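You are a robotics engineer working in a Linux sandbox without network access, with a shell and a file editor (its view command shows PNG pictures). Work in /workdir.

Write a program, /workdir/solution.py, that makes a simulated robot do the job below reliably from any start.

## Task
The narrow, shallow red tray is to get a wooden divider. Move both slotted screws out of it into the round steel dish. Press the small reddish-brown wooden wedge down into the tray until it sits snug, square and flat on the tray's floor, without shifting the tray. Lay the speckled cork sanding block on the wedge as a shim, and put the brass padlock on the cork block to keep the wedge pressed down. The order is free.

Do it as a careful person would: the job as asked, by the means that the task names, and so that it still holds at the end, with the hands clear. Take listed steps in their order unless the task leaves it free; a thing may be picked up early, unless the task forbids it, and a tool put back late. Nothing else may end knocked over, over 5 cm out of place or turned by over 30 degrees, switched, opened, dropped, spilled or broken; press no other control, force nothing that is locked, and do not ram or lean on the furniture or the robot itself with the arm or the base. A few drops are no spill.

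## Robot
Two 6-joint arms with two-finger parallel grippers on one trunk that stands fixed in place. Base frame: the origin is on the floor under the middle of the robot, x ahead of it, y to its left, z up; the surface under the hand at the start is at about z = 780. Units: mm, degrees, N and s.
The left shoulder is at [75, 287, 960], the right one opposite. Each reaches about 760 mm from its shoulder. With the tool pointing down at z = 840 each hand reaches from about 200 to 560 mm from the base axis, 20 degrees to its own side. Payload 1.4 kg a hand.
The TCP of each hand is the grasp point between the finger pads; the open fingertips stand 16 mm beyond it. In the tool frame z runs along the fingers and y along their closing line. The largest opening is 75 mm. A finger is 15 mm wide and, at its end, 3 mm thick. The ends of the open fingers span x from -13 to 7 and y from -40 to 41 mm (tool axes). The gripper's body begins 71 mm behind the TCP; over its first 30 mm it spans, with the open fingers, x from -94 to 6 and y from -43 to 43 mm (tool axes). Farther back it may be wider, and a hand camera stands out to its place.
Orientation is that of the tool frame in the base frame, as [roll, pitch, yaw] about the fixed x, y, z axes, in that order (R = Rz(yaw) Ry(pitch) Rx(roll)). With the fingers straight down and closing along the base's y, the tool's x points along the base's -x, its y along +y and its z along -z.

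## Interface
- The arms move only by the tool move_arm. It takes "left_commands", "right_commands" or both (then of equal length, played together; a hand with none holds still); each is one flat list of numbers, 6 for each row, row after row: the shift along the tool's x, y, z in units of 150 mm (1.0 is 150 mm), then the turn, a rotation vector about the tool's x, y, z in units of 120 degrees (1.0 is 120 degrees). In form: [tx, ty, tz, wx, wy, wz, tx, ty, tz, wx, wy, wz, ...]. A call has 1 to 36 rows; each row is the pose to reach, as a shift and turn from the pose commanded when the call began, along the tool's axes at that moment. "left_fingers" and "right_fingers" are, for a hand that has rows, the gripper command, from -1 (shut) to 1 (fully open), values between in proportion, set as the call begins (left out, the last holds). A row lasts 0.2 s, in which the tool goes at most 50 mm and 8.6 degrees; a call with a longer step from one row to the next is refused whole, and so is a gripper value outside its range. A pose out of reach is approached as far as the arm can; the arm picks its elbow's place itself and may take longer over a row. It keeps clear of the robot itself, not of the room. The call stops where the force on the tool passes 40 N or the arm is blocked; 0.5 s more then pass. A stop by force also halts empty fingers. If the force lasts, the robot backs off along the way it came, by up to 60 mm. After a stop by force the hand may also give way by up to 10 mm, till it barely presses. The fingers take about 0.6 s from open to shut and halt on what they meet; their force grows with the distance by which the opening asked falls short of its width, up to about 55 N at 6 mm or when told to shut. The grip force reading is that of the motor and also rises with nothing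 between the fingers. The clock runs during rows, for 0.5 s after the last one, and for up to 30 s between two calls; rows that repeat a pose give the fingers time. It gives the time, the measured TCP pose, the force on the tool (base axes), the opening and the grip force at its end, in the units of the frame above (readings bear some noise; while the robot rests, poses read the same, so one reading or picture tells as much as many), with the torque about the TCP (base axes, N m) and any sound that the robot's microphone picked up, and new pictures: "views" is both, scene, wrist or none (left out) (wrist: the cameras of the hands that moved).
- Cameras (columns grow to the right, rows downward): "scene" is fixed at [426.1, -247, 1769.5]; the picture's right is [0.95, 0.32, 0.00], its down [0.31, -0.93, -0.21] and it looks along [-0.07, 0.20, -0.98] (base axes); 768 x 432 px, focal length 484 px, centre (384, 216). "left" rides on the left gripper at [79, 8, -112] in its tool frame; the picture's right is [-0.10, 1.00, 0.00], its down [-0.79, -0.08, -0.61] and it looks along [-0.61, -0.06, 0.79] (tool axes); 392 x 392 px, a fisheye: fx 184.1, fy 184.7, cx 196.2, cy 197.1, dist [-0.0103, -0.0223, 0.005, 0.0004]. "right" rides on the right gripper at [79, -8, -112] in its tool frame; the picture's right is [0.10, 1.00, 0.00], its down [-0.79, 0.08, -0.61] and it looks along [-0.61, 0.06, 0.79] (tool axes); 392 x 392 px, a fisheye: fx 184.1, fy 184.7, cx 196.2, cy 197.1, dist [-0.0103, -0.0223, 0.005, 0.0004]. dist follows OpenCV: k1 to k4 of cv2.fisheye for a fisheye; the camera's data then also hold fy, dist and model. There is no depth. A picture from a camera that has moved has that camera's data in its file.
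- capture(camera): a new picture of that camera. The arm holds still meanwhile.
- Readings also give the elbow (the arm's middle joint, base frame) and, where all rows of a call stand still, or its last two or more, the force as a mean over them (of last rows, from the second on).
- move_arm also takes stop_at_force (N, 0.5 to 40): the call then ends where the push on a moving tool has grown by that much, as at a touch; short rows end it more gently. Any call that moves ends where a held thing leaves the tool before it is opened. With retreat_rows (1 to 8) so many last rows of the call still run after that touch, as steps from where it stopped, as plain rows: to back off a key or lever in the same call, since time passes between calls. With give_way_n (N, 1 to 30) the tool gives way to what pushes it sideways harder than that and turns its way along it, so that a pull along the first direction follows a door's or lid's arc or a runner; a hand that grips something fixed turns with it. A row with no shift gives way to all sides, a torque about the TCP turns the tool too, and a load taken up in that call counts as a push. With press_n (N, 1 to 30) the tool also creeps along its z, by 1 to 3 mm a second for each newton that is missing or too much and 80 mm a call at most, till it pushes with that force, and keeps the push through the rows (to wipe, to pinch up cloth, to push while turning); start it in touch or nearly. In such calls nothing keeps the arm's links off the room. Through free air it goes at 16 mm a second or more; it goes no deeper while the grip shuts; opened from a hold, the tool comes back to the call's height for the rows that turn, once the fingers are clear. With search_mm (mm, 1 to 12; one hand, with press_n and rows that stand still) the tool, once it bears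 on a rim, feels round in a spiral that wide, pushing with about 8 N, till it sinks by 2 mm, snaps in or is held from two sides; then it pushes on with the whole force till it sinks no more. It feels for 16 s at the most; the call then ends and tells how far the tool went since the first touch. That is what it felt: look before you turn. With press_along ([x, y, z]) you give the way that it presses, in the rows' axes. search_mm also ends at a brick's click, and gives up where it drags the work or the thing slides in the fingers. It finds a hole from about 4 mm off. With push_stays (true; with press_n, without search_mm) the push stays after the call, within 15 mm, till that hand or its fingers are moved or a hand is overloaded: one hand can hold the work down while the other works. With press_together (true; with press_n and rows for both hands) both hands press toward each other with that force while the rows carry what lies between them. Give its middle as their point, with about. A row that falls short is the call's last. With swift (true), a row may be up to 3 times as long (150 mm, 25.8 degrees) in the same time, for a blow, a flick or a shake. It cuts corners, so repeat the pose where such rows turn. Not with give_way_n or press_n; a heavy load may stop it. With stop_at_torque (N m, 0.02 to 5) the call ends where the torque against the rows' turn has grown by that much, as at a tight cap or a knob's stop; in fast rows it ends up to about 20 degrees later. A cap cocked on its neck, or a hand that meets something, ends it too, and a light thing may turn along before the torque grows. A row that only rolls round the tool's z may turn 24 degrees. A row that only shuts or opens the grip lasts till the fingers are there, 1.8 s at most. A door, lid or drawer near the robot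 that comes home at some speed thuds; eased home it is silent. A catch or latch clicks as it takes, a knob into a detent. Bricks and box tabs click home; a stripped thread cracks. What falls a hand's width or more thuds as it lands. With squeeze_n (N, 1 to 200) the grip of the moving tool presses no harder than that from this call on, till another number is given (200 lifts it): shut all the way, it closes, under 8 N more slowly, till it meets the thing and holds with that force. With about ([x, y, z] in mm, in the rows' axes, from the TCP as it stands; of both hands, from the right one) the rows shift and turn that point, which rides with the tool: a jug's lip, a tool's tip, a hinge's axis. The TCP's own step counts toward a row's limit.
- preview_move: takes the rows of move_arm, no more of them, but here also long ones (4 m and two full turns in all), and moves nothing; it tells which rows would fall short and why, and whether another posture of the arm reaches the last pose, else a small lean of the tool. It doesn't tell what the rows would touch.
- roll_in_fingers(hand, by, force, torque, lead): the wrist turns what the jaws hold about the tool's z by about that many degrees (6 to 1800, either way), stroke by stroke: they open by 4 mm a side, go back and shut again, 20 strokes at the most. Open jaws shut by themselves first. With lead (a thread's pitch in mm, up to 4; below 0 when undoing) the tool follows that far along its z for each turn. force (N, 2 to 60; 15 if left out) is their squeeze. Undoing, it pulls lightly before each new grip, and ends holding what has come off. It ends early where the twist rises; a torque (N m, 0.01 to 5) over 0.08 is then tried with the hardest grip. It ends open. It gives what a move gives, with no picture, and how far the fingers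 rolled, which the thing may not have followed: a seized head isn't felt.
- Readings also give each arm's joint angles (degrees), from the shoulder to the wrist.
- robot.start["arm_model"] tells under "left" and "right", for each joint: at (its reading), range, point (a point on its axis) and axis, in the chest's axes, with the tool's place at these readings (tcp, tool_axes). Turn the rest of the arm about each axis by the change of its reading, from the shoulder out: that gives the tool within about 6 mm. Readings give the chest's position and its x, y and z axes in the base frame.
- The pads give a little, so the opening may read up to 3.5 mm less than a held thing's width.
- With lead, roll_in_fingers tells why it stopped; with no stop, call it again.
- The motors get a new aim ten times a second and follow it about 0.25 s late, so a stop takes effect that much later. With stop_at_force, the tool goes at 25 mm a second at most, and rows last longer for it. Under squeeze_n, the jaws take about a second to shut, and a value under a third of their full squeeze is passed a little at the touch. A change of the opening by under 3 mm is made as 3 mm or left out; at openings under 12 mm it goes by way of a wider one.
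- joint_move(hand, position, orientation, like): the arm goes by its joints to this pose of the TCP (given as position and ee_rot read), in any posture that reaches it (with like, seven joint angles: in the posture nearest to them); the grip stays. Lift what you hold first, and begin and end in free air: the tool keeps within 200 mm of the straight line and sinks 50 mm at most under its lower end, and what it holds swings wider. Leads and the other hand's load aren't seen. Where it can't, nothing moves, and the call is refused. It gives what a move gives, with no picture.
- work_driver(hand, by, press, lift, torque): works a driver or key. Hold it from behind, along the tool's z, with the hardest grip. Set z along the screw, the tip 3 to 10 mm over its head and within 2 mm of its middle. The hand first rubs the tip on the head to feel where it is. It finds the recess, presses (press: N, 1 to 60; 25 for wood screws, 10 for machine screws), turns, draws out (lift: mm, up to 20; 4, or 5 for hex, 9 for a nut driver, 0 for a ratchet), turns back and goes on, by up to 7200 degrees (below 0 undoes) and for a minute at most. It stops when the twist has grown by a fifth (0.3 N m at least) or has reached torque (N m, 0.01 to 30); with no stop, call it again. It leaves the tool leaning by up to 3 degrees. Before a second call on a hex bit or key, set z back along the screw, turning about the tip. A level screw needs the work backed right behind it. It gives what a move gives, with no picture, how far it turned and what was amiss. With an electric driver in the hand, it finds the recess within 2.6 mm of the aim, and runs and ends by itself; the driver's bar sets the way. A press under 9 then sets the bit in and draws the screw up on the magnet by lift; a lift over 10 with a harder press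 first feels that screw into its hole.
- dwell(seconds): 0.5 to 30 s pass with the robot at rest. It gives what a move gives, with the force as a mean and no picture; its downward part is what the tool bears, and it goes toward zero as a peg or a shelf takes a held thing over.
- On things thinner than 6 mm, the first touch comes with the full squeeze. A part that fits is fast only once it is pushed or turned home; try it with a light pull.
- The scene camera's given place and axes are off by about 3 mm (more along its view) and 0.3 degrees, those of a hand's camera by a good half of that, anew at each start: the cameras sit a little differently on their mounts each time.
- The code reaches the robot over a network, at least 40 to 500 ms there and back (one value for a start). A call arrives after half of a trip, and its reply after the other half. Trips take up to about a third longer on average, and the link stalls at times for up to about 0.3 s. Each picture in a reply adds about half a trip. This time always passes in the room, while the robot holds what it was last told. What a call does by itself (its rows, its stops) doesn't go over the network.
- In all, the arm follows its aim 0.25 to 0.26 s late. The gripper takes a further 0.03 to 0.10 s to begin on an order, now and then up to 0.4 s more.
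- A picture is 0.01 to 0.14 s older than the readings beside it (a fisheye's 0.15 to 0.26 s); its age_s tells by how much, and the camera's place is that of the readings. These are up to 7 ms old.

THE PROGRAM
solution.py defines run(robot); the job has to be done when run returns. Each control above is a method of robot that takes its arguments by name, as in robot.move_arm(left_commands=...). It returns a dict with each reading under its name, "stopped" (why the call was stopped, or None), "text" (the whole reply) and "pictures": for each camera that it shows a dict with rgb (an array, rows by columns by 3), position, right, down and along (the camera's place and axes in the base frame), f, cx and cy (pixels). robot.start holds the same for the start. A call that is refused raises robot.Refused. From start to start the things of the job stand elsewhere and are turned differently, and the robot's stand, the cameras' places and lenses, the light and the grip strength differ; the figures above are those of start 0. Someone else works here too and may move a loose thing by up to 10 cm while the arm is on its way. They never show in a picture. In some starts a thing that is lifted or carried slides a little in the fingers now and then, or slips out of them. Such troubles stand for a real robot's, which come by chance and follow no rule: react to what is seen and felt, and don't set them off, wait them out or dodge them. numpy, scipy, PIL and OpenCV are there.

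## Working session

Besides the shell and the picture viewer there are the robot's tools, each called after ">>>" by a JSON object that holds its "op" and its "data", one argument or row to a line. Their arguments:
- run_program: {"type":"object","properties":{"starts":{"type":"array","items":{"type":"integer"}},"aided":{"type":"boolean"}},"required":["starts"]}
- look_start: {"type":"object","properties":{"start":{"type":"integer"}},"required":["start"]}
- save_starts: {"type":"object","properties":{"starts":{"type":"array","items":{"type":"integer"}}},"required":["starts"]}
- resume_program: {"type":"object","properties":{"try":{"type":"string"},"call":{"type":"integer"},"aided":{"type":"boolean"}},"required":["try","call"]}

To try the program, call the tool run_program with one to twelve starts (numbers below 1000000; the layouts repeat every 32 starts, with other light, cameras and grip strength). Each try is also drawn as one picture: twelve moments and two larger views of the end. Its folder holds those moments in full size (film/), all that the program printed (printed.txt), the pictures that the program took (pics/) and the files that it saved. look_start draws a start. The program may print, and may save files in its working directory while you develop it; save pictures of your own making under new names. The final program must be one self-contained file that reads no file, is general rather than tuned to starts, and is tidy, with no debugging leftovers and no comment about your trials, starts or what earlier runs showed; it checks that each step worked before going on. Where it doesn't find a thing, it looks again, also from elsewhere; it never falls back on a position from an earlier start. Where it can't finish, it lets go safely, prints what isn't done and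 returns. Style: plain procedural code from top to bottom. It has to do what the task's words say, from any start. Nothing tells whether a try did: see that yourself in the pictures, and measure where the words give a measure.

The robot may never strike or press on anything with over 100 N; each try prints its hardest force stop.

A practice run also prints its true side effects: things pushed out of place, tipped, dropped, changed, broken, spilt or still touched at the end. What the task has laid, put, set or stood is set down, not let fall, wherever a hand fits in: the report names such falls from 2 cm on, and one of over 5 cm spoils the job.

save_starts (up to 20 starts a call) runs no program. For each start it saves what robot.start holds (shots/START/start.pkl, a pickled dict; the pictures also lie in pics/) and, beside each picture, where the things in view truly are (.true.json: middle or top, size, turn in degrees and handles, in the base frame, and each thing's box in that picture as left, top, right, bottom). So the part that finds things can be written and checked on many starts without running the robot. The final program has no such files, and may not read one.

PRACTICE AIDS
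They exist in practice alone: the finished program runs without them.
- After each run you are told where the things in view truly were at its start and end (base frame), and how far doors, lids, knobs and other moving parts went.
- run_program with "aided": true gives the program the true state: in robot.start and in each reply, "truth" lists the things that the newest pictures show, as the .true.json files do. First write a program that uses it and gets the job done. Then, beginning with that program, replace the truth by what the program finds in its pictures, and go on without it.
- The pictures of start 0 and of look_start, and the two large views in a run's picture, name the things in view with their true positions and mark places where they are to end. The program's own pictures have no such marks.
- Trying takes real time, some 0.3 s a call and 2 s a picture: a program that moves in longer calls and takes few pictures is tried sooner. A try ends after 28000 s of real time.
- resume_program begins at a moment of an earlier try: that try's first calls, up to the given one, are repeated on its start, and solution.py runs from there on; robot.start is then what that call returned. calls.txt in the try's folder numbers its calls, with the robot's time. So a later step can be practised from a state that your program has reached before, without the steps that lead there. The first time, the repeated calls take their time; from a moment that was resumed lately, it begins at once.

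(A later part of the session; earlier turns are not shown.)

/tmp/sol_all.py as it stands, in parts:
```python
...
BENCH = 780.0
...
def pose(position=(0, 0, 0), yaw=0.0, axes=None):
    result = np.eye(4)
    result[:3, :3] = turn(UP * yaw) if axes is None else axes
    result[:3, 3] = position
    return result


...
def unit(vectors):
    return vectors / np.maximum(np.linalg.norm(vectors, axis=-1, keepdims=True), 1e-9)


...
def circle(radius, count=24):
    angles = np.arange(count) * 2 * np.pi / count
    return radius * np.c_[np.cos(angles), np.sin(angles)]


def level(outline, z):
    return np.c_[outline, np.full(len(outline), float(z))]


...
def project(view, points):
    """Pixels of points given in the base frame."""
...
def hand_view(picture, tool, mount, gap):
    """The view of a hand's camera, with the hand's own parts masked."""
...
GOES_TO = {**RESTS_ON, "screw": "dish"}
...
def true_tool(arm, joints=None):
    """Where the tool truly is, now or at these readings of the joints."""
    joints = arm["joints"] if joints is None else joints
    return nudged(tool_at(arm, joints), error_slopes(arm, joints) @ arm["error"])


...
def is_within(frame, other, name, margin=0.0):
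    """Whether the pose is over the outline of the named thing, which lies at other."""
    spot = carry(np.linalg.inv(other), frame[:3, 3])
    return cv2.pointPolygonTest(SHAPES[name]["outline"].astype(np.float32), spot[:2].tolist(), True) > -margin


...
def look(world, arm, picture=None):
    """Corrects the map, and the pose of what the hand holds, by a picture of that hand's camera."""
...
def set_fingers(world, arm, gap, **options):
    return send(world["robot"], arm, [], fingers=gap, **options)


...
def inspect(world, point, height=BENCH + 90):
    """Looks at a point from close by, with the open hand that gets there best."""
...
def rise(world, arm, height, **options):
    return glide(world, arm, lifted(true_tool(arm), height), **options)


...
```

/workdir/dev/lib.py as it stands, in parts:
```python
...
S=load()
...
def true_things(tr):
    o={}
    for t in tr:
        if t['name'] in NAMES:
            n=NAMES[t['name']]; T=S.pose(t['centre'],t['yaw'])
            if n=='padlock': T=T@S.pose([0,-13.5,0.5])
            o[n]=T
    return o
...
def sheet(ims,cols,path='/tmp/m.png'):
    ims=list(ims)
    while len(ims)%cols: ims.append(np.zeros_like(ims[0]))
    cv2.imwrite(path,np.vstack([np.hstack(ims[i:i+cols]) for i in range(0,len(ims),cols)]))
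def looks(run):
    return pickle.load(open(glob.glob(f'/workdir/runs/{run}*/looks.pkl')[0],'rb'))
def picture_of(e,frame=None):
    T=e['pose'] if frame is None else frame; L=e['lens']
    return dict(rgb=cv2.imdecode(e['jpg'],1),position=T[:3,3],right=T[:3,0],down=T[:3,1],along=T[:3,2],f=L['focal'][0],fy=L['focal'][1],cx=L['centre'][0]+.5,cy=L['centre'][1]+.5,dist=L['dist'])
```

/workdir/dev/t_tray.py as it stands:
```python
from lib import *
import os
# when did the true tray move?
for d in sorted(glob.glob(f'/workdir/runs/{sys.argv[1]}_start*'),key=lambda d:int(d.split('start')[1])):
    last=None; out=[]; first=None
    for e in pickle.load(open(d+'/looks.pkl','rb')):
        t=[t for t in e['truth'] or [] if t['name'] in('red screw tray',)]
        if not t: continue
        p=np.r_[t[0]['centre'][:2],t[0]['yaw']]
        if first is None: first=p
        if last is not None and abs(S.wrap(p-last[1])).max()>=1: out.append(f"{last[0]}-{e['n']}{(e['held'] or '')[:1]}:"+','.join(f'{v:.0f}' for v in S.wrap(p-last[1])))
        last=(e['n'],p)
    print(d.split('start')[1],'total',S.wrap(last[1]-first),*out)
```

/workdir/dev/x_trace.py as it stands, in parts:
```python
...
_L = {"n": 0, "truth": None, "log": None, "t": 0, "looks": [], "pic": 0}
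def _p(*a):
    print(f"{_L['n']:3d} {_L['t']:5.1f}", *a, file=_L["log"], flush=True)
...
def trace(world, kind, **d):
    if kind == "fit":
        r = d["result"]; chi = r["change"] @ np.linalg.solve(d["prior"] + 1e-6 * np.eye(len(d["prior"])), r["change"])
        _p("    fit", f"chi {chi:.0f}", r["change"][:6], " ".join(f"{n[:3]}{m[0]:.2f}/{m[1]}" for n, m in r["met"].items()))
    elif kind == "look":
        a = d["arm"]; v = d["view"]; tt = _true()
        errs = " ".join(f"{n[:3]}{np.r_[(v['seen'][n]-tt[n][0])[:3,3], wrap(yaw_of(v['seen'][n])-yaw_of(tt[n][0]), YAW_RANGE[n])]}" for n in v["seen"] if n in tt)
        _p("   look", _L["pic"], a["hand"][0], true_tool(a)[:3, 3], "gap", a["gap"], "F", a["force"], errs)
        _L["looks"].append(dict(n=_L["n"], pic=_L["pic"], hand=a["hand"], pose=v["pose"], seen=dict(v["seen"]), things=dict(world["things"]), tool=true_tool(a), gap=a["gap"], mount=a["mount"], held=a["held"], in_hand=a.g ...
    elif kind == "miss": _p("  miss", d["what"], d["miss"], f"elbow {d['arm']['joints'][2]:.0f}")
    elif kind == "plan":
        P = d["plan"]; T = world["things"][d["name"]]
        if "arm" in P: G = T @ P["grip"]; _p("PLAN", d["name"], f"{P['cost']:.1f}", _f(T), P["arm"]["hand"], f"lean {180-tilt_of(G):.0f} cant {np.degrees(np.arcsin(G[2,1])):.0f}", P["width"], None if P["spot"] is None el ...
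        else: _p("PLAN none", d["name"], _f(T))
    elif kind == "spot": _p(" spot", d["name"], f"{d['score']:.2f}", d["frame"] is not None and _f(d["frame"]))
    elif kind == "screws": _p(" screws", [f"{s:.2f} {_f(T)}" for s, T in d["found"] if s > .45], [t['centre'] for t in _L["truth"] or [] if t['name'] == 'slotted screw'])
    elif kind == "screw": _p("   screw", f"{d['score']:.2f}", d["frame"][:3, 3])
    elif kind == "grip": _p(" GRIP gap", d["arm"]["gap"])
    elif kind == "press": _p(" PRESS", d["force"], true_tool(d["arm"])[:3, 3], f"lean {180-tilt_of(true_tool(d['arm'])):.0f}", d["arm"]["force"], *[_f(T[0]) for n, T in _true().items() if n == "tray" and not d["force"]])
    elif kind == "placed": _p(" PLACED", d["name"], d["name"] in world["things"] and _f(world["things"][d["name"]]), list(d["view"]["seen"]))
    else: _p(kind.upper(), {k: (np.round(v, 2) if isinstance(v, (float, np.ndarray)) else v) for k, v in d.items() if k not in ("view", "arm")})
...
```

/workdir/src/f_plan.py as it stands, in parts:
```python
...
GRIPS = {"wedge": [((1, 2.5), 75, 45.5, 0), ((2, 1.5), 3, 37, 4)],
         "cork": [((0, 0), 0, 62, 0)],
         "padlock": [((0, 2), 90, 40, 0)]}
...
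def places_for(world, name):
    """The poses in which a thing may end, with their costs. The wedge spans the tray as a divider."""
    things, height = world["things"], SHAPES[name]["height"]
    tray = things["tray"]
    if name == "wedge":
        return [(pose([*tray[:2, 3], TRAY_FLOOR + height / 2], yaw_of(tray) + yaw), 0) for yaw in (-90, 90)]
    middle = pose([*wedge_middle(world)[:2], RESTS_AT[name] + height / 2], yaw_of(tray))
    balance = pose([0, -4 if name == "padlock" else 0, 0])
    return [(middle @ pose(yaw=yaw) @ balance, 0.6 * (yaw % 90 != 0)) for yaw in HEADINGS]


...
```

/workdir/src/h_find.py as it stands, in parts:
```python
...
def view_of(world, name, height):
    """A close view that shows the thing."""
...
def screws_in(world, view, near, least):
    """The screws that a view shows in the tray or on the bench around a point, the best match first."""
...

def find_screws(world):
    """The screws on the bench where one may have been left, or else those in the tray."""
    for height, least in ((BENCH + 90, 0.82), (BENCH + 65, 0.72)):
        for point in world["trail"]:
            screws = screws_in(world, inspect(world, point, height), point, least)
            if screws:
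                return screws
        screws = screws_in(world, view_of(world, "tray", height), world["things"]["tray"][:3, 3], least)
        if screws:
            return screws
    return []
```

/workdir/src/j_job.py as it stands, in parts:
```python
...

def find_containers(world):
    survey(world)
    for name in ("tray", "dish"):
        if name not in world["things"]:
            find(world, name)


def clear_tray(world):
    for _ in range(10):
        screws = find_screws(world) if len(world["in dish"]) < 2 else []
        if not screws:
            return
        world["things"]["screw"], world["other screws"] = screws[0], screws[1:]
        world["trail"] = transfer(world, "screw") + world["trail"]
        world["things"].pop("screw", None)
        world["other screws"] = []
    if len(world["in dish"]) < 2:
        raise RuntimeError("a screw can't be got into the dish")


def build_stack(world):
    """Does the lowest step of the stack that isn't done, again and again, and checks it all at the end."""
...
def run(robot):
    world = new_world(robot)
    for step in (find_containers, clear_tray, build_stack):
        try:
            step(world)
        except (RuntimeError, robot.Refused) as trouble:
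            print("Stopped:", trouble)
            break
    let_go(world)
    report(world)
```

```bash
cd /workdir && python - <<'E'
def sub(f,a,b):
    s=open(f).read(); assert s.count(a)==1,(f,a); open(f,'w').write(s.replace(a,b))
sub('src/f_plan.py','"cork": [((0, 0), 0, 62, 0)],','"cork": [((0, 0), 0, 62, 0), ((-18, 0), 0, 62, 5), ((18, 0), 0, 62, 5)],')
sub('src/f_plan.py','pose([0, -4 if name','pose([0, -7 if name')
s=open('src/h_find.py').read(); i=s.index('def find_screws(world):')
s=s[:i]+'''def find_screws(world):
    """The screws that are still to be moved: where one may have been left, or in the tray, or anywhere around it.
    Once two are in the dish, a look into the tray only confirms that it is empty."""
    def in_and_by_tray(height, least):
        return screws_in(world, view_of(world, "tray", height), world["things"]["tray"][:3, 3], least)

    if len(world["in dish"]) >= 2:
        return [screw for screw in in_and_by_tray(BENCH + 90, 0.82) if is_within(screw, world["things"]["tray"], "tray")]
    around = level(world["things"]["tray"][:2, 3] + circle(120, 6), BENCH)
    for points, height, least in ((world["trail"], 90, 0.82), (world["trail"], 65, 0.72), (around, 90, 0.8)):
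        for point in [*points, None]:
            screws = (in_and_by_tray(BENCH + height, least) if point is None else
                      screws_in(world, inspect(world, point, BENCH + height), point, least))
            if screws:
                return screws
    return []
'''
open('src/h_find.py','w').write(s)
sub('src/j_job.py','''    for _ in range(10):
        screws = find_screws(world) if len(world["in dish"]) < 2 else []
''','''    """Moves screws into the dish until no more are found."""
    for _ in range(10):
        screws = find_screws(world)
''')
sub('src/j_job.py','''    for step in (find_containers, clear_tray, build_stack):
        try:
            step(world)
        except (RuntimeError, robot.Refused) as trouble:
            print("Stopped:", trouble)
            break
''','''    try:
        find_containers(world)
        clear_tray(world)
        build_stack(world)
    except Exception as trouble:
        trace(world, "error")
        print("Stopped:", trouble)
''')
sub('dev/x_trace.py','''    elif kind == "grip":''','''    elif kind == "error": traceback.print_exc(file=_L["log"])
    elif kind == "grip":''')
E
cat > dev/x_drop.py <<'E'

_travel = travel; _dropped = set()
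def travel(world, arm, goal, **o):
    name = arm["held"]
    if name and name not in _dropped:
        _dropped.add(name)
        rng = np.random.default_rng(int(abs(arm["mount"][0, 3]) * 1e4) + len(_dropped))
        target = world["things"][GOES_TO[name]][:3, 3]
        way = unit((true_tool(arm)[:3, 3] - target) * [1, 1, 0])
        dist = rng.uniform(*{"screw": (55, 90), "wedge": (25, 60), "cork": (35, 80), "padlock": (30, 75)}[name])
        g = goal.copy(); g[:2, 3] = (target + way * dist)[:2]
        _travel(world, arm, g)
        _p("TESTDROP", name, round(dist))
        set_fingers(world, arm, arm["gap"] + 12); rise(world, arm, 15); set_fingers(world, arm, 0, hold=4)
        return {**look(world, arm), "stopped": "test"}
    return _travel(world, arm, goal, **o)
E
dev/build.sh dev/x_trace.py dev/x_drop.py
```

```text
1723 solution.py
```

>>> {"op": "run_program", "data": {
  "starts": [35,46,55,61],
  "aided": true
}}

```text
start 35: the program ran to its end; ended at 659 s after 234 calls; force stops 1, the hardest at 40 N; side effects: none; picture: runs/018_start35/film.png
truly, at the start (base frame, mm): slotted screw middle [507.0, -127.0, 791.0], turned 17.0 degrees; steel dish middle [479.0, 55.0, 790.0], turned -174.0 degrees; slotted screw middle [550.0, -114.0, 791.0], turned 17.0 degrees; wood offcut middle [314.0, -205.0, 789.0], turned 88.0 degrees; screw tray top [526.0, -121.0, 784.0], turned 17.0 degrees; sanding block middle [418.0, -268.0, 795.0], turned 35.0 degrees; padlock middle [363.0, -24.0, 787.0], turned -142.0 degrees; stay nut middle [458.0, 53.0, 788.0], turned -174.0 degrees; stay nut middle [487.0, 74.0, 788.0], turned -124.0 degrees; stay nut middle [492.0, 38.0, 788.0], turned -149.0 degrees; red screw tray middle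 [526.0, -121.0, 786.0], turned 17.0 degrees; middle bench drawer middle [440.0, 10.0, 650.0], slid to 0.0 (shut 0.0, open 328.0); hardwood block middle [640.0, -435.0, 805.0], turned -177.0 degrees; right bench drawer middle [440.0, -484.0, 650.0], slid to 0.0 (shut 0.0, open 328.0)
truly, at the end (base frame, mm): slotted screw middle [498.0, 0.0, 783.0], turned 7.0 degrees; steel dish middle [479.0, 55.0, 790.0], turned -174.0 degrees; slotted screw middle [471.0, 53.0, 791.0], turned 47.0 degrees; wood offcut middle [535.0, -130.0, 793.0], turned 115.0 degrees; screw tray top [535.0, -129.0, 784.0], turned 25.0 degrees; sanding block middle [535.0, -129.0, 817.0], turned -156.0 degrees; padlock middle [524.0, -134.0, 839.0], turned 115.0 degrees; right bench drawer middle [440.0, -484.0, 650.0], slid to 0.0 (shut 0.0, open 328.0); left bench drawer middle [441.0, 503.0, 650.0], slid to 0.0 (shut 0.0, open 328.0); hardwood block middle [640.0, -435.0, 805.0], turned -177.0 degrees; punch middle [660.0, -535.0, 791.0], turned -3.0 degrees
truly, parts that move: middle bench drawer slides from 0 (shut) to 328 (open) mm: 0 at the start, 0 to 0 on the way, 0 at the end; right bench drawer slides from 0 (shut) to 328 (open) mm: 0 at the start, 0 to 0 on the way, 0 at the end; left bench drawer slides from 0 (shut) to 328 (open) mm: 0 at the start, 0 to 0 on the way, 0 at the end; near latch rod of the blue locker door slides from 0 (shut) to 16 (open) mm: 0 at the start, 0 to 0 on the way, 0 at the end
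Not done: both screws in the dish.
calls 234 t 659.1

start 46: the program ran to its end; ended at 429 s after 124 calls; force stops 0; side effects: none; picture: runs/018_start46/film.png
truly, at the start (base frame, mm): slotted screw middle [521.0, -143.0, 791.0], turned 45.0 degrees; steel dish middle [535.0, 37.0, 790.0], turned 95.0 degrees; slotted screw middle [553.0, -112.0, 791.0], turned 45.0 degrees; wood offcut middle [352.0, -197.0, 789.0], turned -4.0 degrees; screw tray top [535.0, -129.0, 784.0], turned 45.0 degrees; sanding block middle [383.0, -312.0, 795.0], turned -59.0 degrees; padlock middle [325.0, 34.0, 787.0], turned 28.0 degrees; stay nut middle [518.0, 25.0, 788.0], turned 120.0 degrees; stay nut middle [533.0, 58.0, 788.0], turned 95.0 degrees; red screw tray middle [535.0, -129.0, 786.0], turned 45.0 degrees; stay nut middle [554.0, 28.0, 788.0], turned 145.0 degrees; middle bench drawer middle [440.0, 10.0, 650.0], slid to 0.0 (shut 0.0, open 328.0); hardwood block middle [640.0, -435.0, 805.0], turned -177.0 degrees
truly, at the end (base frame, mm): slotted screw middle [557.0, -30.0, 787.0], turned -115.0 degrees; steel dish middle [535.0, 36.0, 790.0], turned 95.0 degrees; slotted screw middle [583.0, -112.0, 787.0], turned -39.0 degrees; wood offcut middle [352.0, -197.0, 789.0], turned -4.0 degrees; screw tray top [536.0, -129.0, 784.0], turned 45.0 degrees; sanding block middle [383.0, -312.0, 795.0], turned -59.0 degrees; padlock middle [325.0, 34.0, 787.0], turned 28.0 degrees; left bench drawer middle [441.0, 503.0, 650.0], slid to 0.0 (shut 0.0, open 328.0); right bench drawer middle [440.0, -484.0, 650.0], slid to 0.0 (shut 0.0, open 328.0); hardwood block middle [640.0, -435.0, 805.0], turned -177.0 degrees; punch middle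 [660.0, -535.0, 791.0], turned -3.0 degrees
truly, parts that move: middle bench drawer slides from 0 (shut) to 328 (open) mm: 0 at the start, 0 to 0 on the way, 0 at the end; left bench drawer slides from 0 (shut) to 328 (open) mm: 0 at the start, 0 to 0 on the way, 0 at the end; right bench drawer slides from 0 (shut) to 328 (open) mm: 0 at the start, 0 to 0 on the way, 0 at the end; near latch rod of the blue locker door slides from 0 (shut) to 16 (open) mm: 0 at the start, 0 to 0 on the way, 0 at the end; latch spindle of the blue locker door turns from 0 (shut) to 60 (open) degrees: 0 at the start, 0 to 0 on the way, 0 at the end
Stopped: a screw can't be got into the dish
Not done: both screws in the dish; the wedge square and flat in the tray; the wedge pressed down; the cork block on the wedge; the padlock on the cork block.
calls 124 t 429.1

start 55: the program ran to its end; ended at 375 s after 143 calls; force stops 0; side effects: none; picture: runs/018_start55/film.png
truly, at the start (base frame, mm): slotted screw middle [541.0, -150.0, 791.0], turned 43.0 degrees; steel dish middle [491.0, 142.0, 790.0], turned 58.0 degrees; slotted screw middle [574.0, -119.0, 791.0], turned 43.0 degrees; wood offcut middle [426.0, -152.0, 789.0], turned 3.0 degrees; screw tray top [556.0, -136.0, 784.0], turned 43.0 degrees; sanding block middle [453.0, -277.0, 795.0], turned -167.0 degrees; padlock middle [560.0, -3.0, 787.0], turned 101.0 degrees; stay nut middle [470.0, 142.0, 788.0], turned 83.0 degrees; stay nut middle [501.0, 123.0, 788.0], turned 108.0 degrees; stay nut middle [502.0, 160.0, 788.0], turned 58.0 degrees; red screw tray middle [556.0, -136.0, 786.0], turned 43.0 degrees; middle bench drawer middle [490.0, 10.0, 650.0], slid to 0.0 (shut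 0.0, open 328.0); right bench drawer middle [490.0, -484.0, 650.0], slid to 0.0 (shut 0.0, open 328.0); hardwood block middle [690.0, -435.0, 805.0], turned -177.0 degrees
truly, at the end (base frame, mm): slotted screw middle [482.0, 124.0, 787.0], turned 113.0 degrees; steel dish middle [491.0, 142.0, 790.0], turned 58.0 degrees; slotted screw middle [481.0, 168.0, 788.0], turned 118.0 degrees; wood offcut middle [554.0, -137.0, 793.0], turned -46.0 degrees; screw tray top [557.0, -137.0, 784.0], turned 43.0 degrees; sanding block middle [558.0, -137.0, 817.0], turned -137.0 degrees; padlock middle [552.0, -140.0, 839.0], turned 133.0 degrees; right bench drawer middle [490.0, -484.0, 650.0], slid to 0.0 (shut 0.0, open 328.0); left bench drawer middle [491.0, 503.0, 650.0], slid to 0.0 (shut 0.0, open 328.0); stay nut middle [470.0, 142.0, 788.0], turned 83.0 degrees; stay nut middle [502.0, 160.0, 788.0], turned 58.0 degrees; stay nut middle [501.0, 123.0, 788.0], turned 108.0 degrees
truly, parts that move: middle bench drawer slides from 0 (shut) to 328 (open) mm: 0 at the start, 0 to 0 on the way, 0 at the end; right bench drawer slides from 0 (shut) to 328 (open) mm: 0 at the start, 0 to 0 on the way, 0 at the end; left bench drawer slides from 0 (shut) to 328 (open) mm: 0 at the start, 0 to 0 on the way, 0 at the end; near latch rod of the blue locker door slides from 0 (shut) to 16 (open) mm: 0 at the start, 0 to 0 on the way, 0 at the end; latch spindle of the blue locker door turns from 0 (shut) to 60 (open) degrees: 0 at the start, 0 to 0 on the way, 0 at the end
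The job is done.
calls 143 t 374.4

start 61: the program ran to its end; ended at 346 s after 132 calls; force stops 0; side effects: none; picture: runs/018_start61/film.png
truly, at the start (base frame, mm): steel dish middle [522.0, 60.0, 790.0], turned -6.0 degrees; wood offcut middle [485.0, -224.0, 789.0], turned -71.0 degrees; screw tray top [529.0, -107.0, 784.0], turned -155.0 degrees; sanding block middle [419.0, -353.0, 795.0], turned -91.0 degrees; padlock middle [394.0, 22.0, 787.0], turned 92.0 degrees; stay nut middle [510.0, 43.0, 788.0], turned 44.0 degrees; stay nut middle [513.0, 79.0, 788.0], turned 19.0 degrees; stay nut middle [543.0, 58.0, 788.0], turned -6.0 degrees; red screw tray middle [529.0, -107.0, 786.0], turned -155.0 degrees; middle bench drawer middle [440.0, 10.0, 650.0], slid to 0.0 (shut 0.0, open 328.0)
truly, at the end (base frame, mm): steel dish middle [522.0, 60.0, 790.0], turned -6.0 degrees; wood offcut middle [531.0, -110.0, 793.0], turned -65.0 degrees; screw tray top [531.0, -110.0, 784.0], turned -153.0 degrees; sanding block middle [535.0, -111.0, 817.0], turned 27.0 degrees; padlock middle [523.0, -111.0, 839.0], turned 118.0 degrees; right bench drawer middle [440.0, -484.0, 650.0], slid to 0.0 (shut 0.0, open 328.0); left bench drawer middle [441.0, 503.0, 650.0], slid to 0.0 (shut 0.0, open 328.0); hardwood block middle [640.0, -435.0, 805.0], turned -177.0 degrees; punch middle [660.0, -535.0, 791.0], turned -3.0 degrees
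truly, parts that move: middle bench drawer slides from 0 (shut) to 328 (open) mm: 0 at the start, 0 to 0 on the way, 0 at the end; left bench drawer slides from 0 (shut) to 328 (open) mm: 0 at the start, 0 to 0 on the way, 0 at the end; right bench drawer slides from 0 (shut) to 328 (open) mm: 0 at the start, 0 to 0 on the way, 0 at the end; near latch rod of the blue locker door slides from 0 (shut) to 16 (open) mm: 0 at the start, 0 to 0 on the way, 0 at the end; latch spindle of the blue locker door turns from 0 (shut) to 60 (open) degrees: 0 at the start, 0 to 0 on the way, 0 at the end
Not done: both screws in the dish.
calls 132 t 345.4
```

```bash
cd /workdir && dev/sm 018; cd dev; python t_tray.py 018; W=210 ./lg 018_start46 "PLAN|OUTCOME|STOP|GRIP|TESTDROP|screws|miss take screw 0|screw [0-9]" 0 48
```

```text
35: [scr dropped@17] scr [scr lost@37] [wed dropped@65] wed [cor dropped@99] STOP@120 [cor lost@121] cor [pad dropped@148] (via) [cor moved@168] (via) cor wed cor pad 
46: [scr dropped@10] [scr dropped@24] [scr dropped@31] [scr lost@37] [scr lost@43] [scr lost@56] [scr lost@71] [scr lost@87] [scr lost@103] [scr lost@121] ERROR ERROR 
55: [scr dropped@17] scr scr [wed dropped@64] wed [cor moved@86] [cor dropped@99] cor STOP@119 [pad dropped@126] pad 
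61: [scr dropped@17] scr [wed dropped@55] wed STOP@82 [cor dropped@89] cor [pad dropped@115] pad 
35 total [ 9. -8.  8.] 81-85:0,-1,0 116-117:0,1,0 141-143p:9,-8,8
46 total [1. 0. 0.] 7-10:1,0,0
55 total [ 1. -1.  0.] 41-43s:0,-1,0 79-83:1,0,0
61 total [ 2. -3.  2.] 48-50w:-1,1,-1 59-61w:1,0,0 108-110p:2,-4,3
4 screws [0.97 [518.5 -144.7 786.5] yaw 0.0, 0.96 [551.4 -112.5 786.5] yaw 0.0, 0.98 [551.1 -112.5 786.5] yaw 0.0, 0.97 [515.7 -145.4 790.5] yaw 0.0, 0.98 [547.8 -114.1 790.5] yaw 0.0, 0.98 [547.6 -114.1 790.5]
4 PLAN screw 2.9 [547.6 -114.1 790.5] yaw 0.0 right lean 24 cant 0 10 None
5 screw 0.96 [547.9 -113.5 790.5]
5 miss take screw 60 [-0.2 0.5 -1.7 0. 0.3 -0.1] elbow 48
5 screw 0.96 [547.9 -113.5 790.5]
5 miss take screw 16 [-0.2 0.5 42.3 0. 0.3 -0.1] elbow 48
6 screw 0.96 [547.9 -113.5 790.5]
6 miss take screw 16 [0.8 -0.2 1. -0.1 -0.2 0.2] elbow 54
6 miss take screw 0 [0.8 -0.2 17. -0.1 -0.2 0.2] elbow 54
7 miss take screw 0 [-0.6 0.3 -0.1 0. -0. 0.2] elbow 56
8 GRIP gap 0.0
10 OUTCOME {name: screw, outcome: dropped}
11 screws [0.97 [518. -144.7 786.5] yaw 0.0, 0.65 [581.4 -111.5 783.4] yaw 75.0 tilt 77.0, 0.98 [515.6 -145.3 790.5] yaw 0.0, 0.63 [577.2 -112.9 787.4] yaw 75.0 tilt 77.0] [[521.0, -143.0, 791.0], [583.0, -112.
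11 PLAN screw 2.5 [515.6 -145.3 790.5] yaw 0.0 right lean 18 cant 0 10 None
12 screw 0.95 [515.3 -145.8 790.5]
12 miss take screw 60 [-2.4 -0.3 -0.9 -0.2 0.5 0.1] elbow 55
12 screw 0.95 [515.2 -145.8 790.5]
12 miss take screw 16 [-2.3 -0.3 43.1 -0.2 0.5 0.1] elbow 55
13 screw 0.96 [515.7 -145.6 790.5]
13 miss take screw 16 [-1. 0.1 -2.3 -0.1 0.1 0.] elbow 60
13 miss take screw 0 [-1. 0.1 13.7 -0.1 0.1 0.] elbow 60
14 miss take screw 0 [-1.1 0. -1.7 -0.2 0.4 0.] elbow 61
15 GRIP gap 8.9
17 TESTDROP screw 83
24 OUTCOME {name: screw, outcome: dropped}
25 screws [0.94 [541.9 -36.3 783.4] yaw 15.0 tilt 77.0, 0.64 [579.1 -114.7 787.4] yaw 60.0 tilt 77.0, 0.64 [578.9 -114.7 787.4] yaw 60.0 tilt 77.0] [[544.0, -35.0, 783.0], [583.0, -112.0, 787.0]]
25 PLAN screw 7.6 [541.9 -36.3 783.4] yaw 15.0 tilt 77.0 right lean 30 cant -0 10 None
26 screw 0.92 [542.1 -36.7 783.4]
26 miss take screw 60 [0. -0.2 -1.2 0.2 0.1 0.1] elbow 48
26 screw 0.92 [542. -36.7 783.4]
26 miss take screw 16 [0. -0.2 42.8 0.2 0.1 0.1] elbow 48
27 screw 0.95 [543.3 -36.2 783.4]
27 miss take screw 16 [-1.9 -1.6 -0.1 0.1 0.1 -0.1] elbow 54
27 miss take screw 0 [-1.9 -1.6 15.9 0.1 0.1 -0.1] elbow 54
28 miss take screw 0 [-0.9 -0.6 -2.1 -0.2 0.4 -0.1] elbow 54
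29 GRIP gap 0.0
31 OUTCOME {name: screw, outcome: dropped}
32 screws [0.97 [553.3 -32.7 786.5] yaw 0.0 tilt 180.0, 0.65 [572.4 -114.5 786.5] yaw 0.0, 0.64 [568. -114. 790.5] yaw 0.0] [[557.0, -30.0, 787.0], [583.0, -112.0, 787.0]]
32 PLAN screw 5.7 [553.3 -32.7 786.5] yaw 0.0 tilt 180.0 left lean 43 cant 0 10 None
36 screw 0.39 [552.9 -32.7 786.5]
37 OUTCOME {name: screw, outcome: lost}
38 screws [0.79 [554.2 -32.7 786.5] yaw 0.0 tilt 180.0, 0.64 [584.3 -119.3 790.5] yaw 0.0 tilt 180.0] [[557.0, -30.0, 787.0], [583.0, -112.0, 787.0]]
39 screws [0.79 [552.9 -31.6 786.5] yaw 0.0 tilt 180.0, 0.70 [580.7 -121.7 787.4] yaw 90.0 tilt 77.0, 0.73 [538.4 -167.3 787.4] yaw -165.0 tilt 77.0] [[557.0, -30.0, 787.0], [583.0, -112.0, 787.0]]
40 screws [0.82 [552.9 -31.3 786.5] yaw 0.0 tilt 180.0, 0.70 [582.7 -123.4 787.4] yaw 75.0 tilt 77.0] [[557.0, -30.0, 787.0], [583.0, -112.0, 787.0]]
40 PLAN screw 4.8 [552.9 -31.3 786.5] yaw 0.0 tilt 180.0 left lean 35 cant 0 10 None
41 screw 0.62 [553.3 -33.2 786.5]
41 miss take screw 60 [-1.8 -0.7 -1. -0. -0.3 0.2] elbow 42
41 screw 0.62 [553.3 -33.2 786.5]
41 miss take screw 16 [-1.8 -0.7 43. -0. -0.3 0.2] elbow 42
42 screw 0.07 [553.9 -32.7 786.5]
43 OUTCOME {name: screw, outcome: lost}
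44 screws [0.79 [553.5 -31.8 786.5] yaw 0.0 tilt 180.0, 0.64 [588.6 -117. 787.4] yaw 180.0 tilt 77.0] [[557.0, -30.0, 787.0], [583.0, -112.0, 787.0]]
45 screws [0.77 [554.4 -32.5 786.5] yaw 0.0 tilt 180.0, 0.63 [580.5 -121.7 787.4] yaw 90.0 tilt 77.0] [[557.0, -30.0, 787.0], [583.0, -112.0, 787.0]]
46 screws [0.72 [581.1 -124.9 787.4] yaw 90.0 tilt 77.0] [[557.0, -30.0, 787.0], [583.0, -112.0, 787.0]]
47 screws [0.81 [553.3 -31.4 786.5] yaw 0.0 tilt 180.0, 0.68 [581.9 -124.2 787.4] yaw 90.0 tilt 77.0] [[557.0, -30.0, 787.0], [583.0, -112.0, 787.0]]
```

```bash
cd /workdir/dev && cat > t_sp.py <<'E'
from lib import *
# crops round the true screws: run then call numbers
run=sys.argv[1]; L=looks(run); ims=[]
for n in map(int,sys.argv[2:]):
    e=[e for e in L if e['n']==n][-1]; p=picture_of(e); v=S.hand_view(p,e['pose']@np.linalg.inv(e['mount']),e['mount'],e['gap'])
    tt=true_things(e['truth']); offs=[e['things'][k][:3,3]-tt[k][:3,3] for k in ('tray','dish') if k in tt]
    sc=[t for t in e['truth'] if t['name']=='slotted screw']; print(n,[(t['centre'],t['tilt']) for t in sc],e['tool'][:3,3].round(0),e['gap'])
    t=min(sc,key=lambda t:np.linalg.norm(np.array(t['centre'])[:2]-e['tool'][:2,3])) if sc else None
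    P=np.array(t['centre'])+(offs[0] if offs else 0) if t else e['tool'][:3,3]
    c=np.clip(S.project(v,P).astype(int),30,360); sl=np.s_[c[1]-22:c[1]+22,c[0]-22:c[0]+22]
    a=cv2.resize(p['rgb'][sl][:,:,::-1],None,fx=4,fy=4,interpolation=cv2.INTER_CUBIC); b=cv2.resize((255*v['like']['screw']*v['free'])[sl].astype(np.uint8),None,fx=4,fy=4)
    im=np.vstack([a,cv2.cvtColor(b,cv2.COLOR_GRAY2BGR)]); cv2.putText(im,str(n),(2,14),0,.5,(0,255,255),1); ims.append(im)
sheet(ims,min(len(ims),7))
E
python t_sp.py 018_start46 6 7 9 11 26 27 28 30 32 36 38 41 42 46
```

```text
6 [([521.0, -143.0, 791.0], 0), ([553.0, -112.0, 791.0], 0)] [ 543. -115.  826.] 28.4
7 [([521.0, -143.0, 791.0], 0), ([553.0, -112.0, 791.0], 0)] [ 542. -115.  809.] 28.4Traceback (most recent call last):
  File "/workdir/dev/t_sp.py", line 5, in <module>
    e=[e for e in L if e['n']==n][-1]; p=picture_of(e); v=S.hand_view(p,e['pose']@np.linalg.inv(e['mount']),e['mount'],e['gap'])
      ~~~~~~~~~~~~~~~~~~~~~~~~~~~^^^^
IndexError: list index out of range
```

View /tmp/m.png

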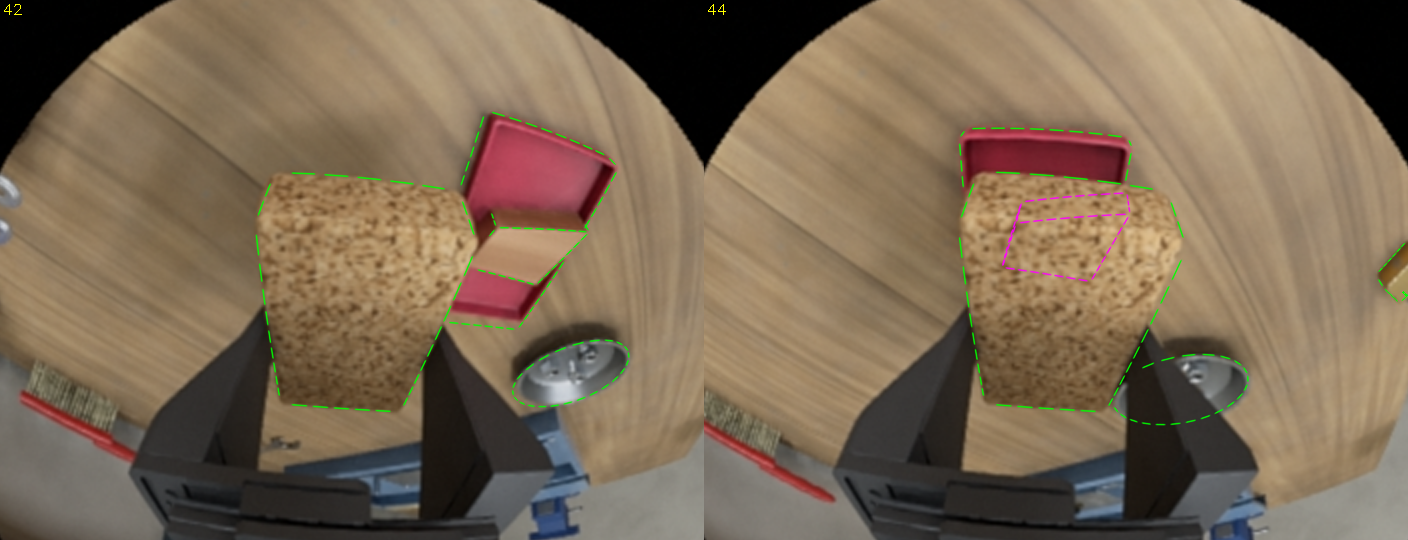

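```bash
cd /workdir/dev && python t_sp.py 018_start46 6 7 10 11 26 27 28 31 32 36 38 41 42 46
```

```text
6 [([521.0, -143.0, 791.0], 0), ([553.0, -112.0, 791.0], 0)] [ 543. -115.  826.] 28.4
7 [([521.0, -143.0, 791.0], 0), ([553.0, -112.0, 791.0], 0)] [ 542. -115.  809.] 28.4
10 [([521.0, -143.0, 791.0], 0), ([583.0, -112.0, 787.0], 78)] [ 539. -115.  852.] 28.1
11 [([521.0, -143.0, 791.0], 0), ([583.0, -112.0, 787.0], 78)] [ 516. -123.  871.] 74.6
26 [([544.0, -35.0, 783.0], 78), ([583.0, -112.0, 787.0], 78)] [539. -38. 859.] 74.6
27 [([544.0, -35.0, 783.0], 78), ([583.0, -112.0, 787.0], 78)] [538. -39. 816.] 37.0
28 [([544.0, -35.0, 783.0], 78), ([583.0, -112.0, 787.0], 78)] [539. -38. 798.] 20.5
31 [([557.0, -30.0, 787.0], 180), ([583.0, -112.0, 787.0], 78)] [539. -38. 845.] 19.1
32 [([557.0, -30.0, 787.0], 180), ([583.0, -112.0, 787.0], 78)] [517. -49. 871.] 74.6
36 [([557.0, -30.0, 787.0], 180), ([583.0, -112.0, 787.0], 78)] [550. -15. 854.] 74.9
38 [([557.0, -30.0, 787.0], 180), ([583.0, -112.0, 787.0], 78)] [528.  -0. 869.] 74.9
41 [([557.0, -30.0, 787.0], 180), ([583.0, -112.0, 787.0], 78)] [547. -25. 863.] 74.9
42 [([557.0, -30.0, 787.0], 180), ([583.0, -112.0, 787.0], 78)] [548. -24. 820.] 28.4
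46 [([557.0, -30.0, 787.0], 180), ([583.0, -112.0, 787.0], 78)] [498.  -7. 870.] 74.9
```

View /tmp/m.png

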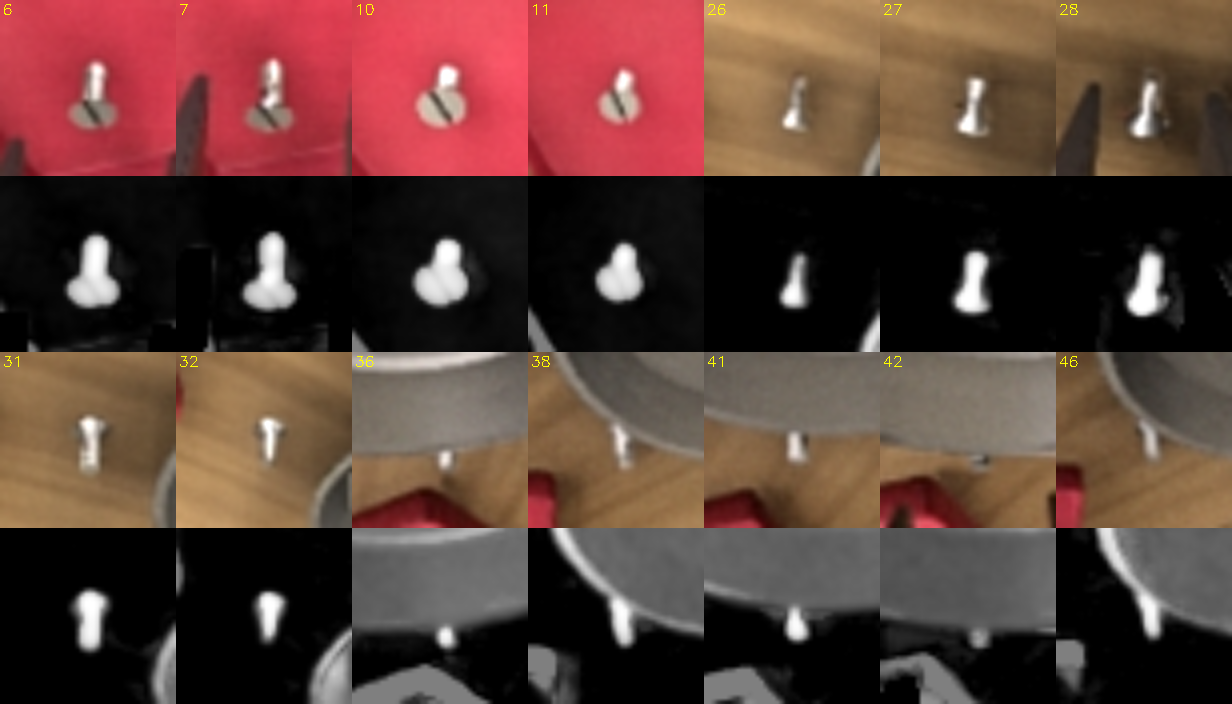

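```bash
cd /workdir/dev && python - <<'E'
from lib import *
for run in ('014_start9','014_start13','017_start28','018_start35','018_start61'):
    L=looks(run); last=None; out=[]
    for e in L:
        if e['held']=='screw' and e['gap']>2: continue
        tt=true_things(e['truth'] or [])
        s=sorted((tuple(int(v) for v in t['centre']),t['tilt']) for t in e['truth'] or [] if t['name']=='slotted screw')
        if len(s)==2 and s!=last and e['n']<60: out.append(f"{e['n']}:{s}".replace(' ','')); last=s
    print(run,*out[:7])
E
W=200 ./lg 018_start35 "PLAN|OUTCOME|STOP|GRIP|TESTDROP|screws|screw [0-9]" 17 42;  W=200 ./lg 018_start61 "PLAN|OUTCOME|STOP|GRIP|TESTDROP|screws" 14 36
```

```text
014_start9 4:[((483,-52,791),0),((526,-66,791),0)] 10:[((509,-74,787),78),((526,-66,791),0)] 21:[((509,-74,787),78),((534,143,787),78)] 37:[((499,150,788),78),((534,143,787),78)]
014_start13 4:[((575,-50,791),0),((620,-50,791),0)] 11:[((575,-51,791),0),((620,-51,791),0)] 19:[((575,-50,791),0),((611,94,787),78)] 28:[((611,94,787),78),((631,-37,787),78)] 36:[((611,94,787),78),((632,-36,787),78)] 48:[((406,-9,783),78),((611,94,787),78)] 57:[((605,73,787),78),((611,94,787),78)]
017_start28 3:[((475,-14,791),0),((520,-19,791),0)] 19:[((468,143,787),78),((475,-14,791),0)] 22:[((468,143,787),78),((523,-5,791),0)] 33:[((468,143,787),78),((478,149,787),78)]
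018_start35 1:[((507,-127,791),0),((550,-114,791),0)] 14:[((498,0,783),78),((550,-114,791),0)] 28:[((471,53,791),0),((498,0,783),78)]
018_start61 4:[((506,-118,791),0),((547,-99,791),0)] 14:[((506,-118,791),0),((538,7,783),78)] 28:[((515,56,791),0),((538,7,783),78)]
17 OUTCOME {name: screw, outcome: dropped}
18 screws [0.97 [544.9 -116. 786.5] yaw 0.0, 0.98 [545.5 -116.2 786.5] yaw 0.0, 0.77 [508.1 -85.9 783.4] yaw 15.0 tilt 77.0, 0.68 [519.6 -82.6 783.4] yaw 15.0 tilt 77.0, 0.98 [541.2 -115.8 790.5] yaw 
18 PLAN screw 3.3 [545.5 -116.2 786.5] yaw 0.0 right lean 18 cant 0 10 None
19 screw 0.96 [543.9 -114.7 786.5]
19 miss take screw 60 [0.2 -3.4 -0.2 0.2 -0.1 0.1] elbow 41
19 screw 0.96 [543.8 -114.7 786.5]
19 miss take screw 16 [0.2 -3.4 43.8 0.2 -0.1 0.1] elbow 41
20 screw 0.95 [544.4 -114.5 786.5]
20 miss take screw 16 [-1.3 -0.9 0.7 0.1 0. -0.2] elbow 48
20 miss take screw 0 [-1.3 -0.9 16.7 0.1 0. -0.2] elbow 48
21 miss take screw 0 [-0.1 -0.2 -0. -0. 0.3 -0.] elbow 48
22 GRIP gap 8.4
24 miss put screw 25 [1.3 -1.3 -0.2 0.2 -0.2 0.2] elbow 51
24 miss put screw 12 [1.3 -1.3 12.8 0.2 -0.2 0.2] elbow 51
25 miss put screw 12 [-1.2 -0.7 1.1 -0.2 0.3 -0.1] elbow 52
29 OUTCOME {name: screw, outcome: placed}
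30 screws [0.74 [479. -94.2 783.4] yaw 15.0 tilt 77.0, 0.60 [525.2 -81.3 783.4] yaw 30.0 tilt 77.0, 0.47 [537. -76.8 783.4] yaw 15.0 tilt 77.0, 0.54 [473. -96.1 783.4] yaw 15.0 tilt 77.0, 0.47 [547.7 
31 screws [] [[498.0, 0.0, 783.0], [471.0, 53.0, 791.0]]
32 screws [0.77 [576.2 -137.1 790.5] yaw 0.0, 0.79 [580.1 -136.4 787.4] yaw 15.0 tilt 77.0] [[498.0, 0.0, 783.0], [471.0, 53.0, 791.0]]
33 screws [] [[498.0, 0.0, 783.0], [471.0, 53.0, 791.0]]
34 screws [0.76 [571.5 -139.8 790.5] yaw 0.0, 0.81 [574.3 -138.7 790.5] yaw 0.0] [[498.0, 0.0, 783.0], [471.0, 53.0, 791.0]]
34 PLAN screw 2.1 [574.3 -138.7 790.5] yaw 0.0 right lean 24 cant 0 10 None
35 screw 0.41 [581.9 -139.1 790.5]
35 miss take screw 60 [3.4 1.3 2.8 0. -0. 0.2] elbow 42
35 screw 0.41 [581.9 -139.1 790.5]
35 miss take screw 16 [3.4 1.3 46.8 0. -0. 0.2] elbow 42
36 screw 0.32 [579.4 -141.1 790.5]
37 OUTCOME {name: screw, outcome: lost}
38 screws [] [[498.0, 0.0, 783.0], [471.0, 53.0, 791.0]]
39 screws [0.57 [521.7 -82.4 783.4] yaw 15.0 tilt 77.0, 0.73 [469.9 -98.1 783.4] yaw 15.0 tilt 77.0, 0.53 [518.5 -83.3 783.4] yaw 15.0 tilt 77.0] [[498.0, 0.0, 783.0], [471.0, 53.0, 791.0]]
40 screws [0.82 [576.2 -138.2 790.5] yaw 0.0] [[498.0, 0.0, 783.0], [471.0, 53.0, 791.0]]
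41 screws [0.77 [488.4 -2.1 786.5] yaw 0.0] [[498.0, 0.0, 783.0], [471.0, 53.0, 791.0]]
42 screws [] [[498.0, 0.0, 783.0], [471.0, 53.0, 791.0]]
17 OUTCOME {name: screw, outcome: dropped}
18 screws [0.95 [513.1 -120.1 786.5] yaw 0.0, 0.97 [510.3 -119.1 790.5] yaw 0.0] [[538.0, 7.0, 783.0], [506.0, -118.0, 791.0]]
18 PLAN screw 2.6 [510.3 -119.1 790.5] yaw 0.0 right lean 18 cant 0 10 None
22 GRIP gap 8.8
29 OUTCOME {name: screw, outcome: placed}
30 screws [0.77 [556.1 -57.3 786.5] yaw 0.0 tilt 180.0, 0.74 [543.9 -62.4 783.4] yaw 30.0 tilt 77.0, 0.71 [544.4 -62.2 783.4] yaw 30.0 tilt 77.0] [[538.0, 7.0, 783.0], [515.0, 56.0, 791.0]]
31 screws [] [[538.0, 7.0, 783.0]]
32 screws [] [[538.0, 7.0, 783.0]]
33 screws [] [[538.0, 7.0, 783.0], [515.0, 56.0, 791.0]]
34 screws [] [[538.0, 7.0, 783.0], [515.0, 56.0, 791.0]]
35 screws [] [[538.0, 7.0, 783.0], [515.0, 56.0, 791.0]]
36 screws [] [[538.0, 7.0, 783.0], [515.0, 56.0, 791.0]]
```

```bash
cd /workdir; ls; ls dev dev/src; wc -l dev/src/*.py; cat dev/build.sh
```

```text
__pycache__
dev
pics
runs
shots
solution.py
src
start0
dev:
build.sh
common.py
err.pkl
kin.py
lg
lib.py
sm
t_clut.py
t_cmd.py
t_crop.py
t_end.py
t_err.py
t_fing.py
t_fric.py
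t_fric2.py
t_hand.py
t_held.py
t_j.py
t_k.py
t_lag.py
t_like.py
t_m2.py
t_model.py
t_model2.py
t_mount.py
t_mount2.py
t_over.py
t_pics.py
t_plan.py
t_pos.py
t_scene.py
t_scr.py
t_scr2.py
t_scr3.py
t_screwlook.py
t_set.py
t_show.py
t_slide.py
t_sp.py
t_spk.py
t_tray.py
t_true.py
t_wrist.py
x_drop.py
x_fric.py
x_pos.py
x_press.py
x_settle.py
x_touch.py
x_trace.py
#!/bin/bash
# usage: build.sh tailfile  -> solution.py = src parts + tail
cd /workdir; cat src/[a-y]_*.py $@ > solution.py; python -m py_compile solution.py && wc -l solution.pyls: cannot access 'dev/src': No such file or directory
wc: 'dev/src/*.py': No such file or directory
```

```bash
cd /workdir/dev; cat src/a_geom.py src/b_see.py
```

```text
cat: src/a_geom.py: No such file or directory
cat: src/b_see.py: No such file or directory
```

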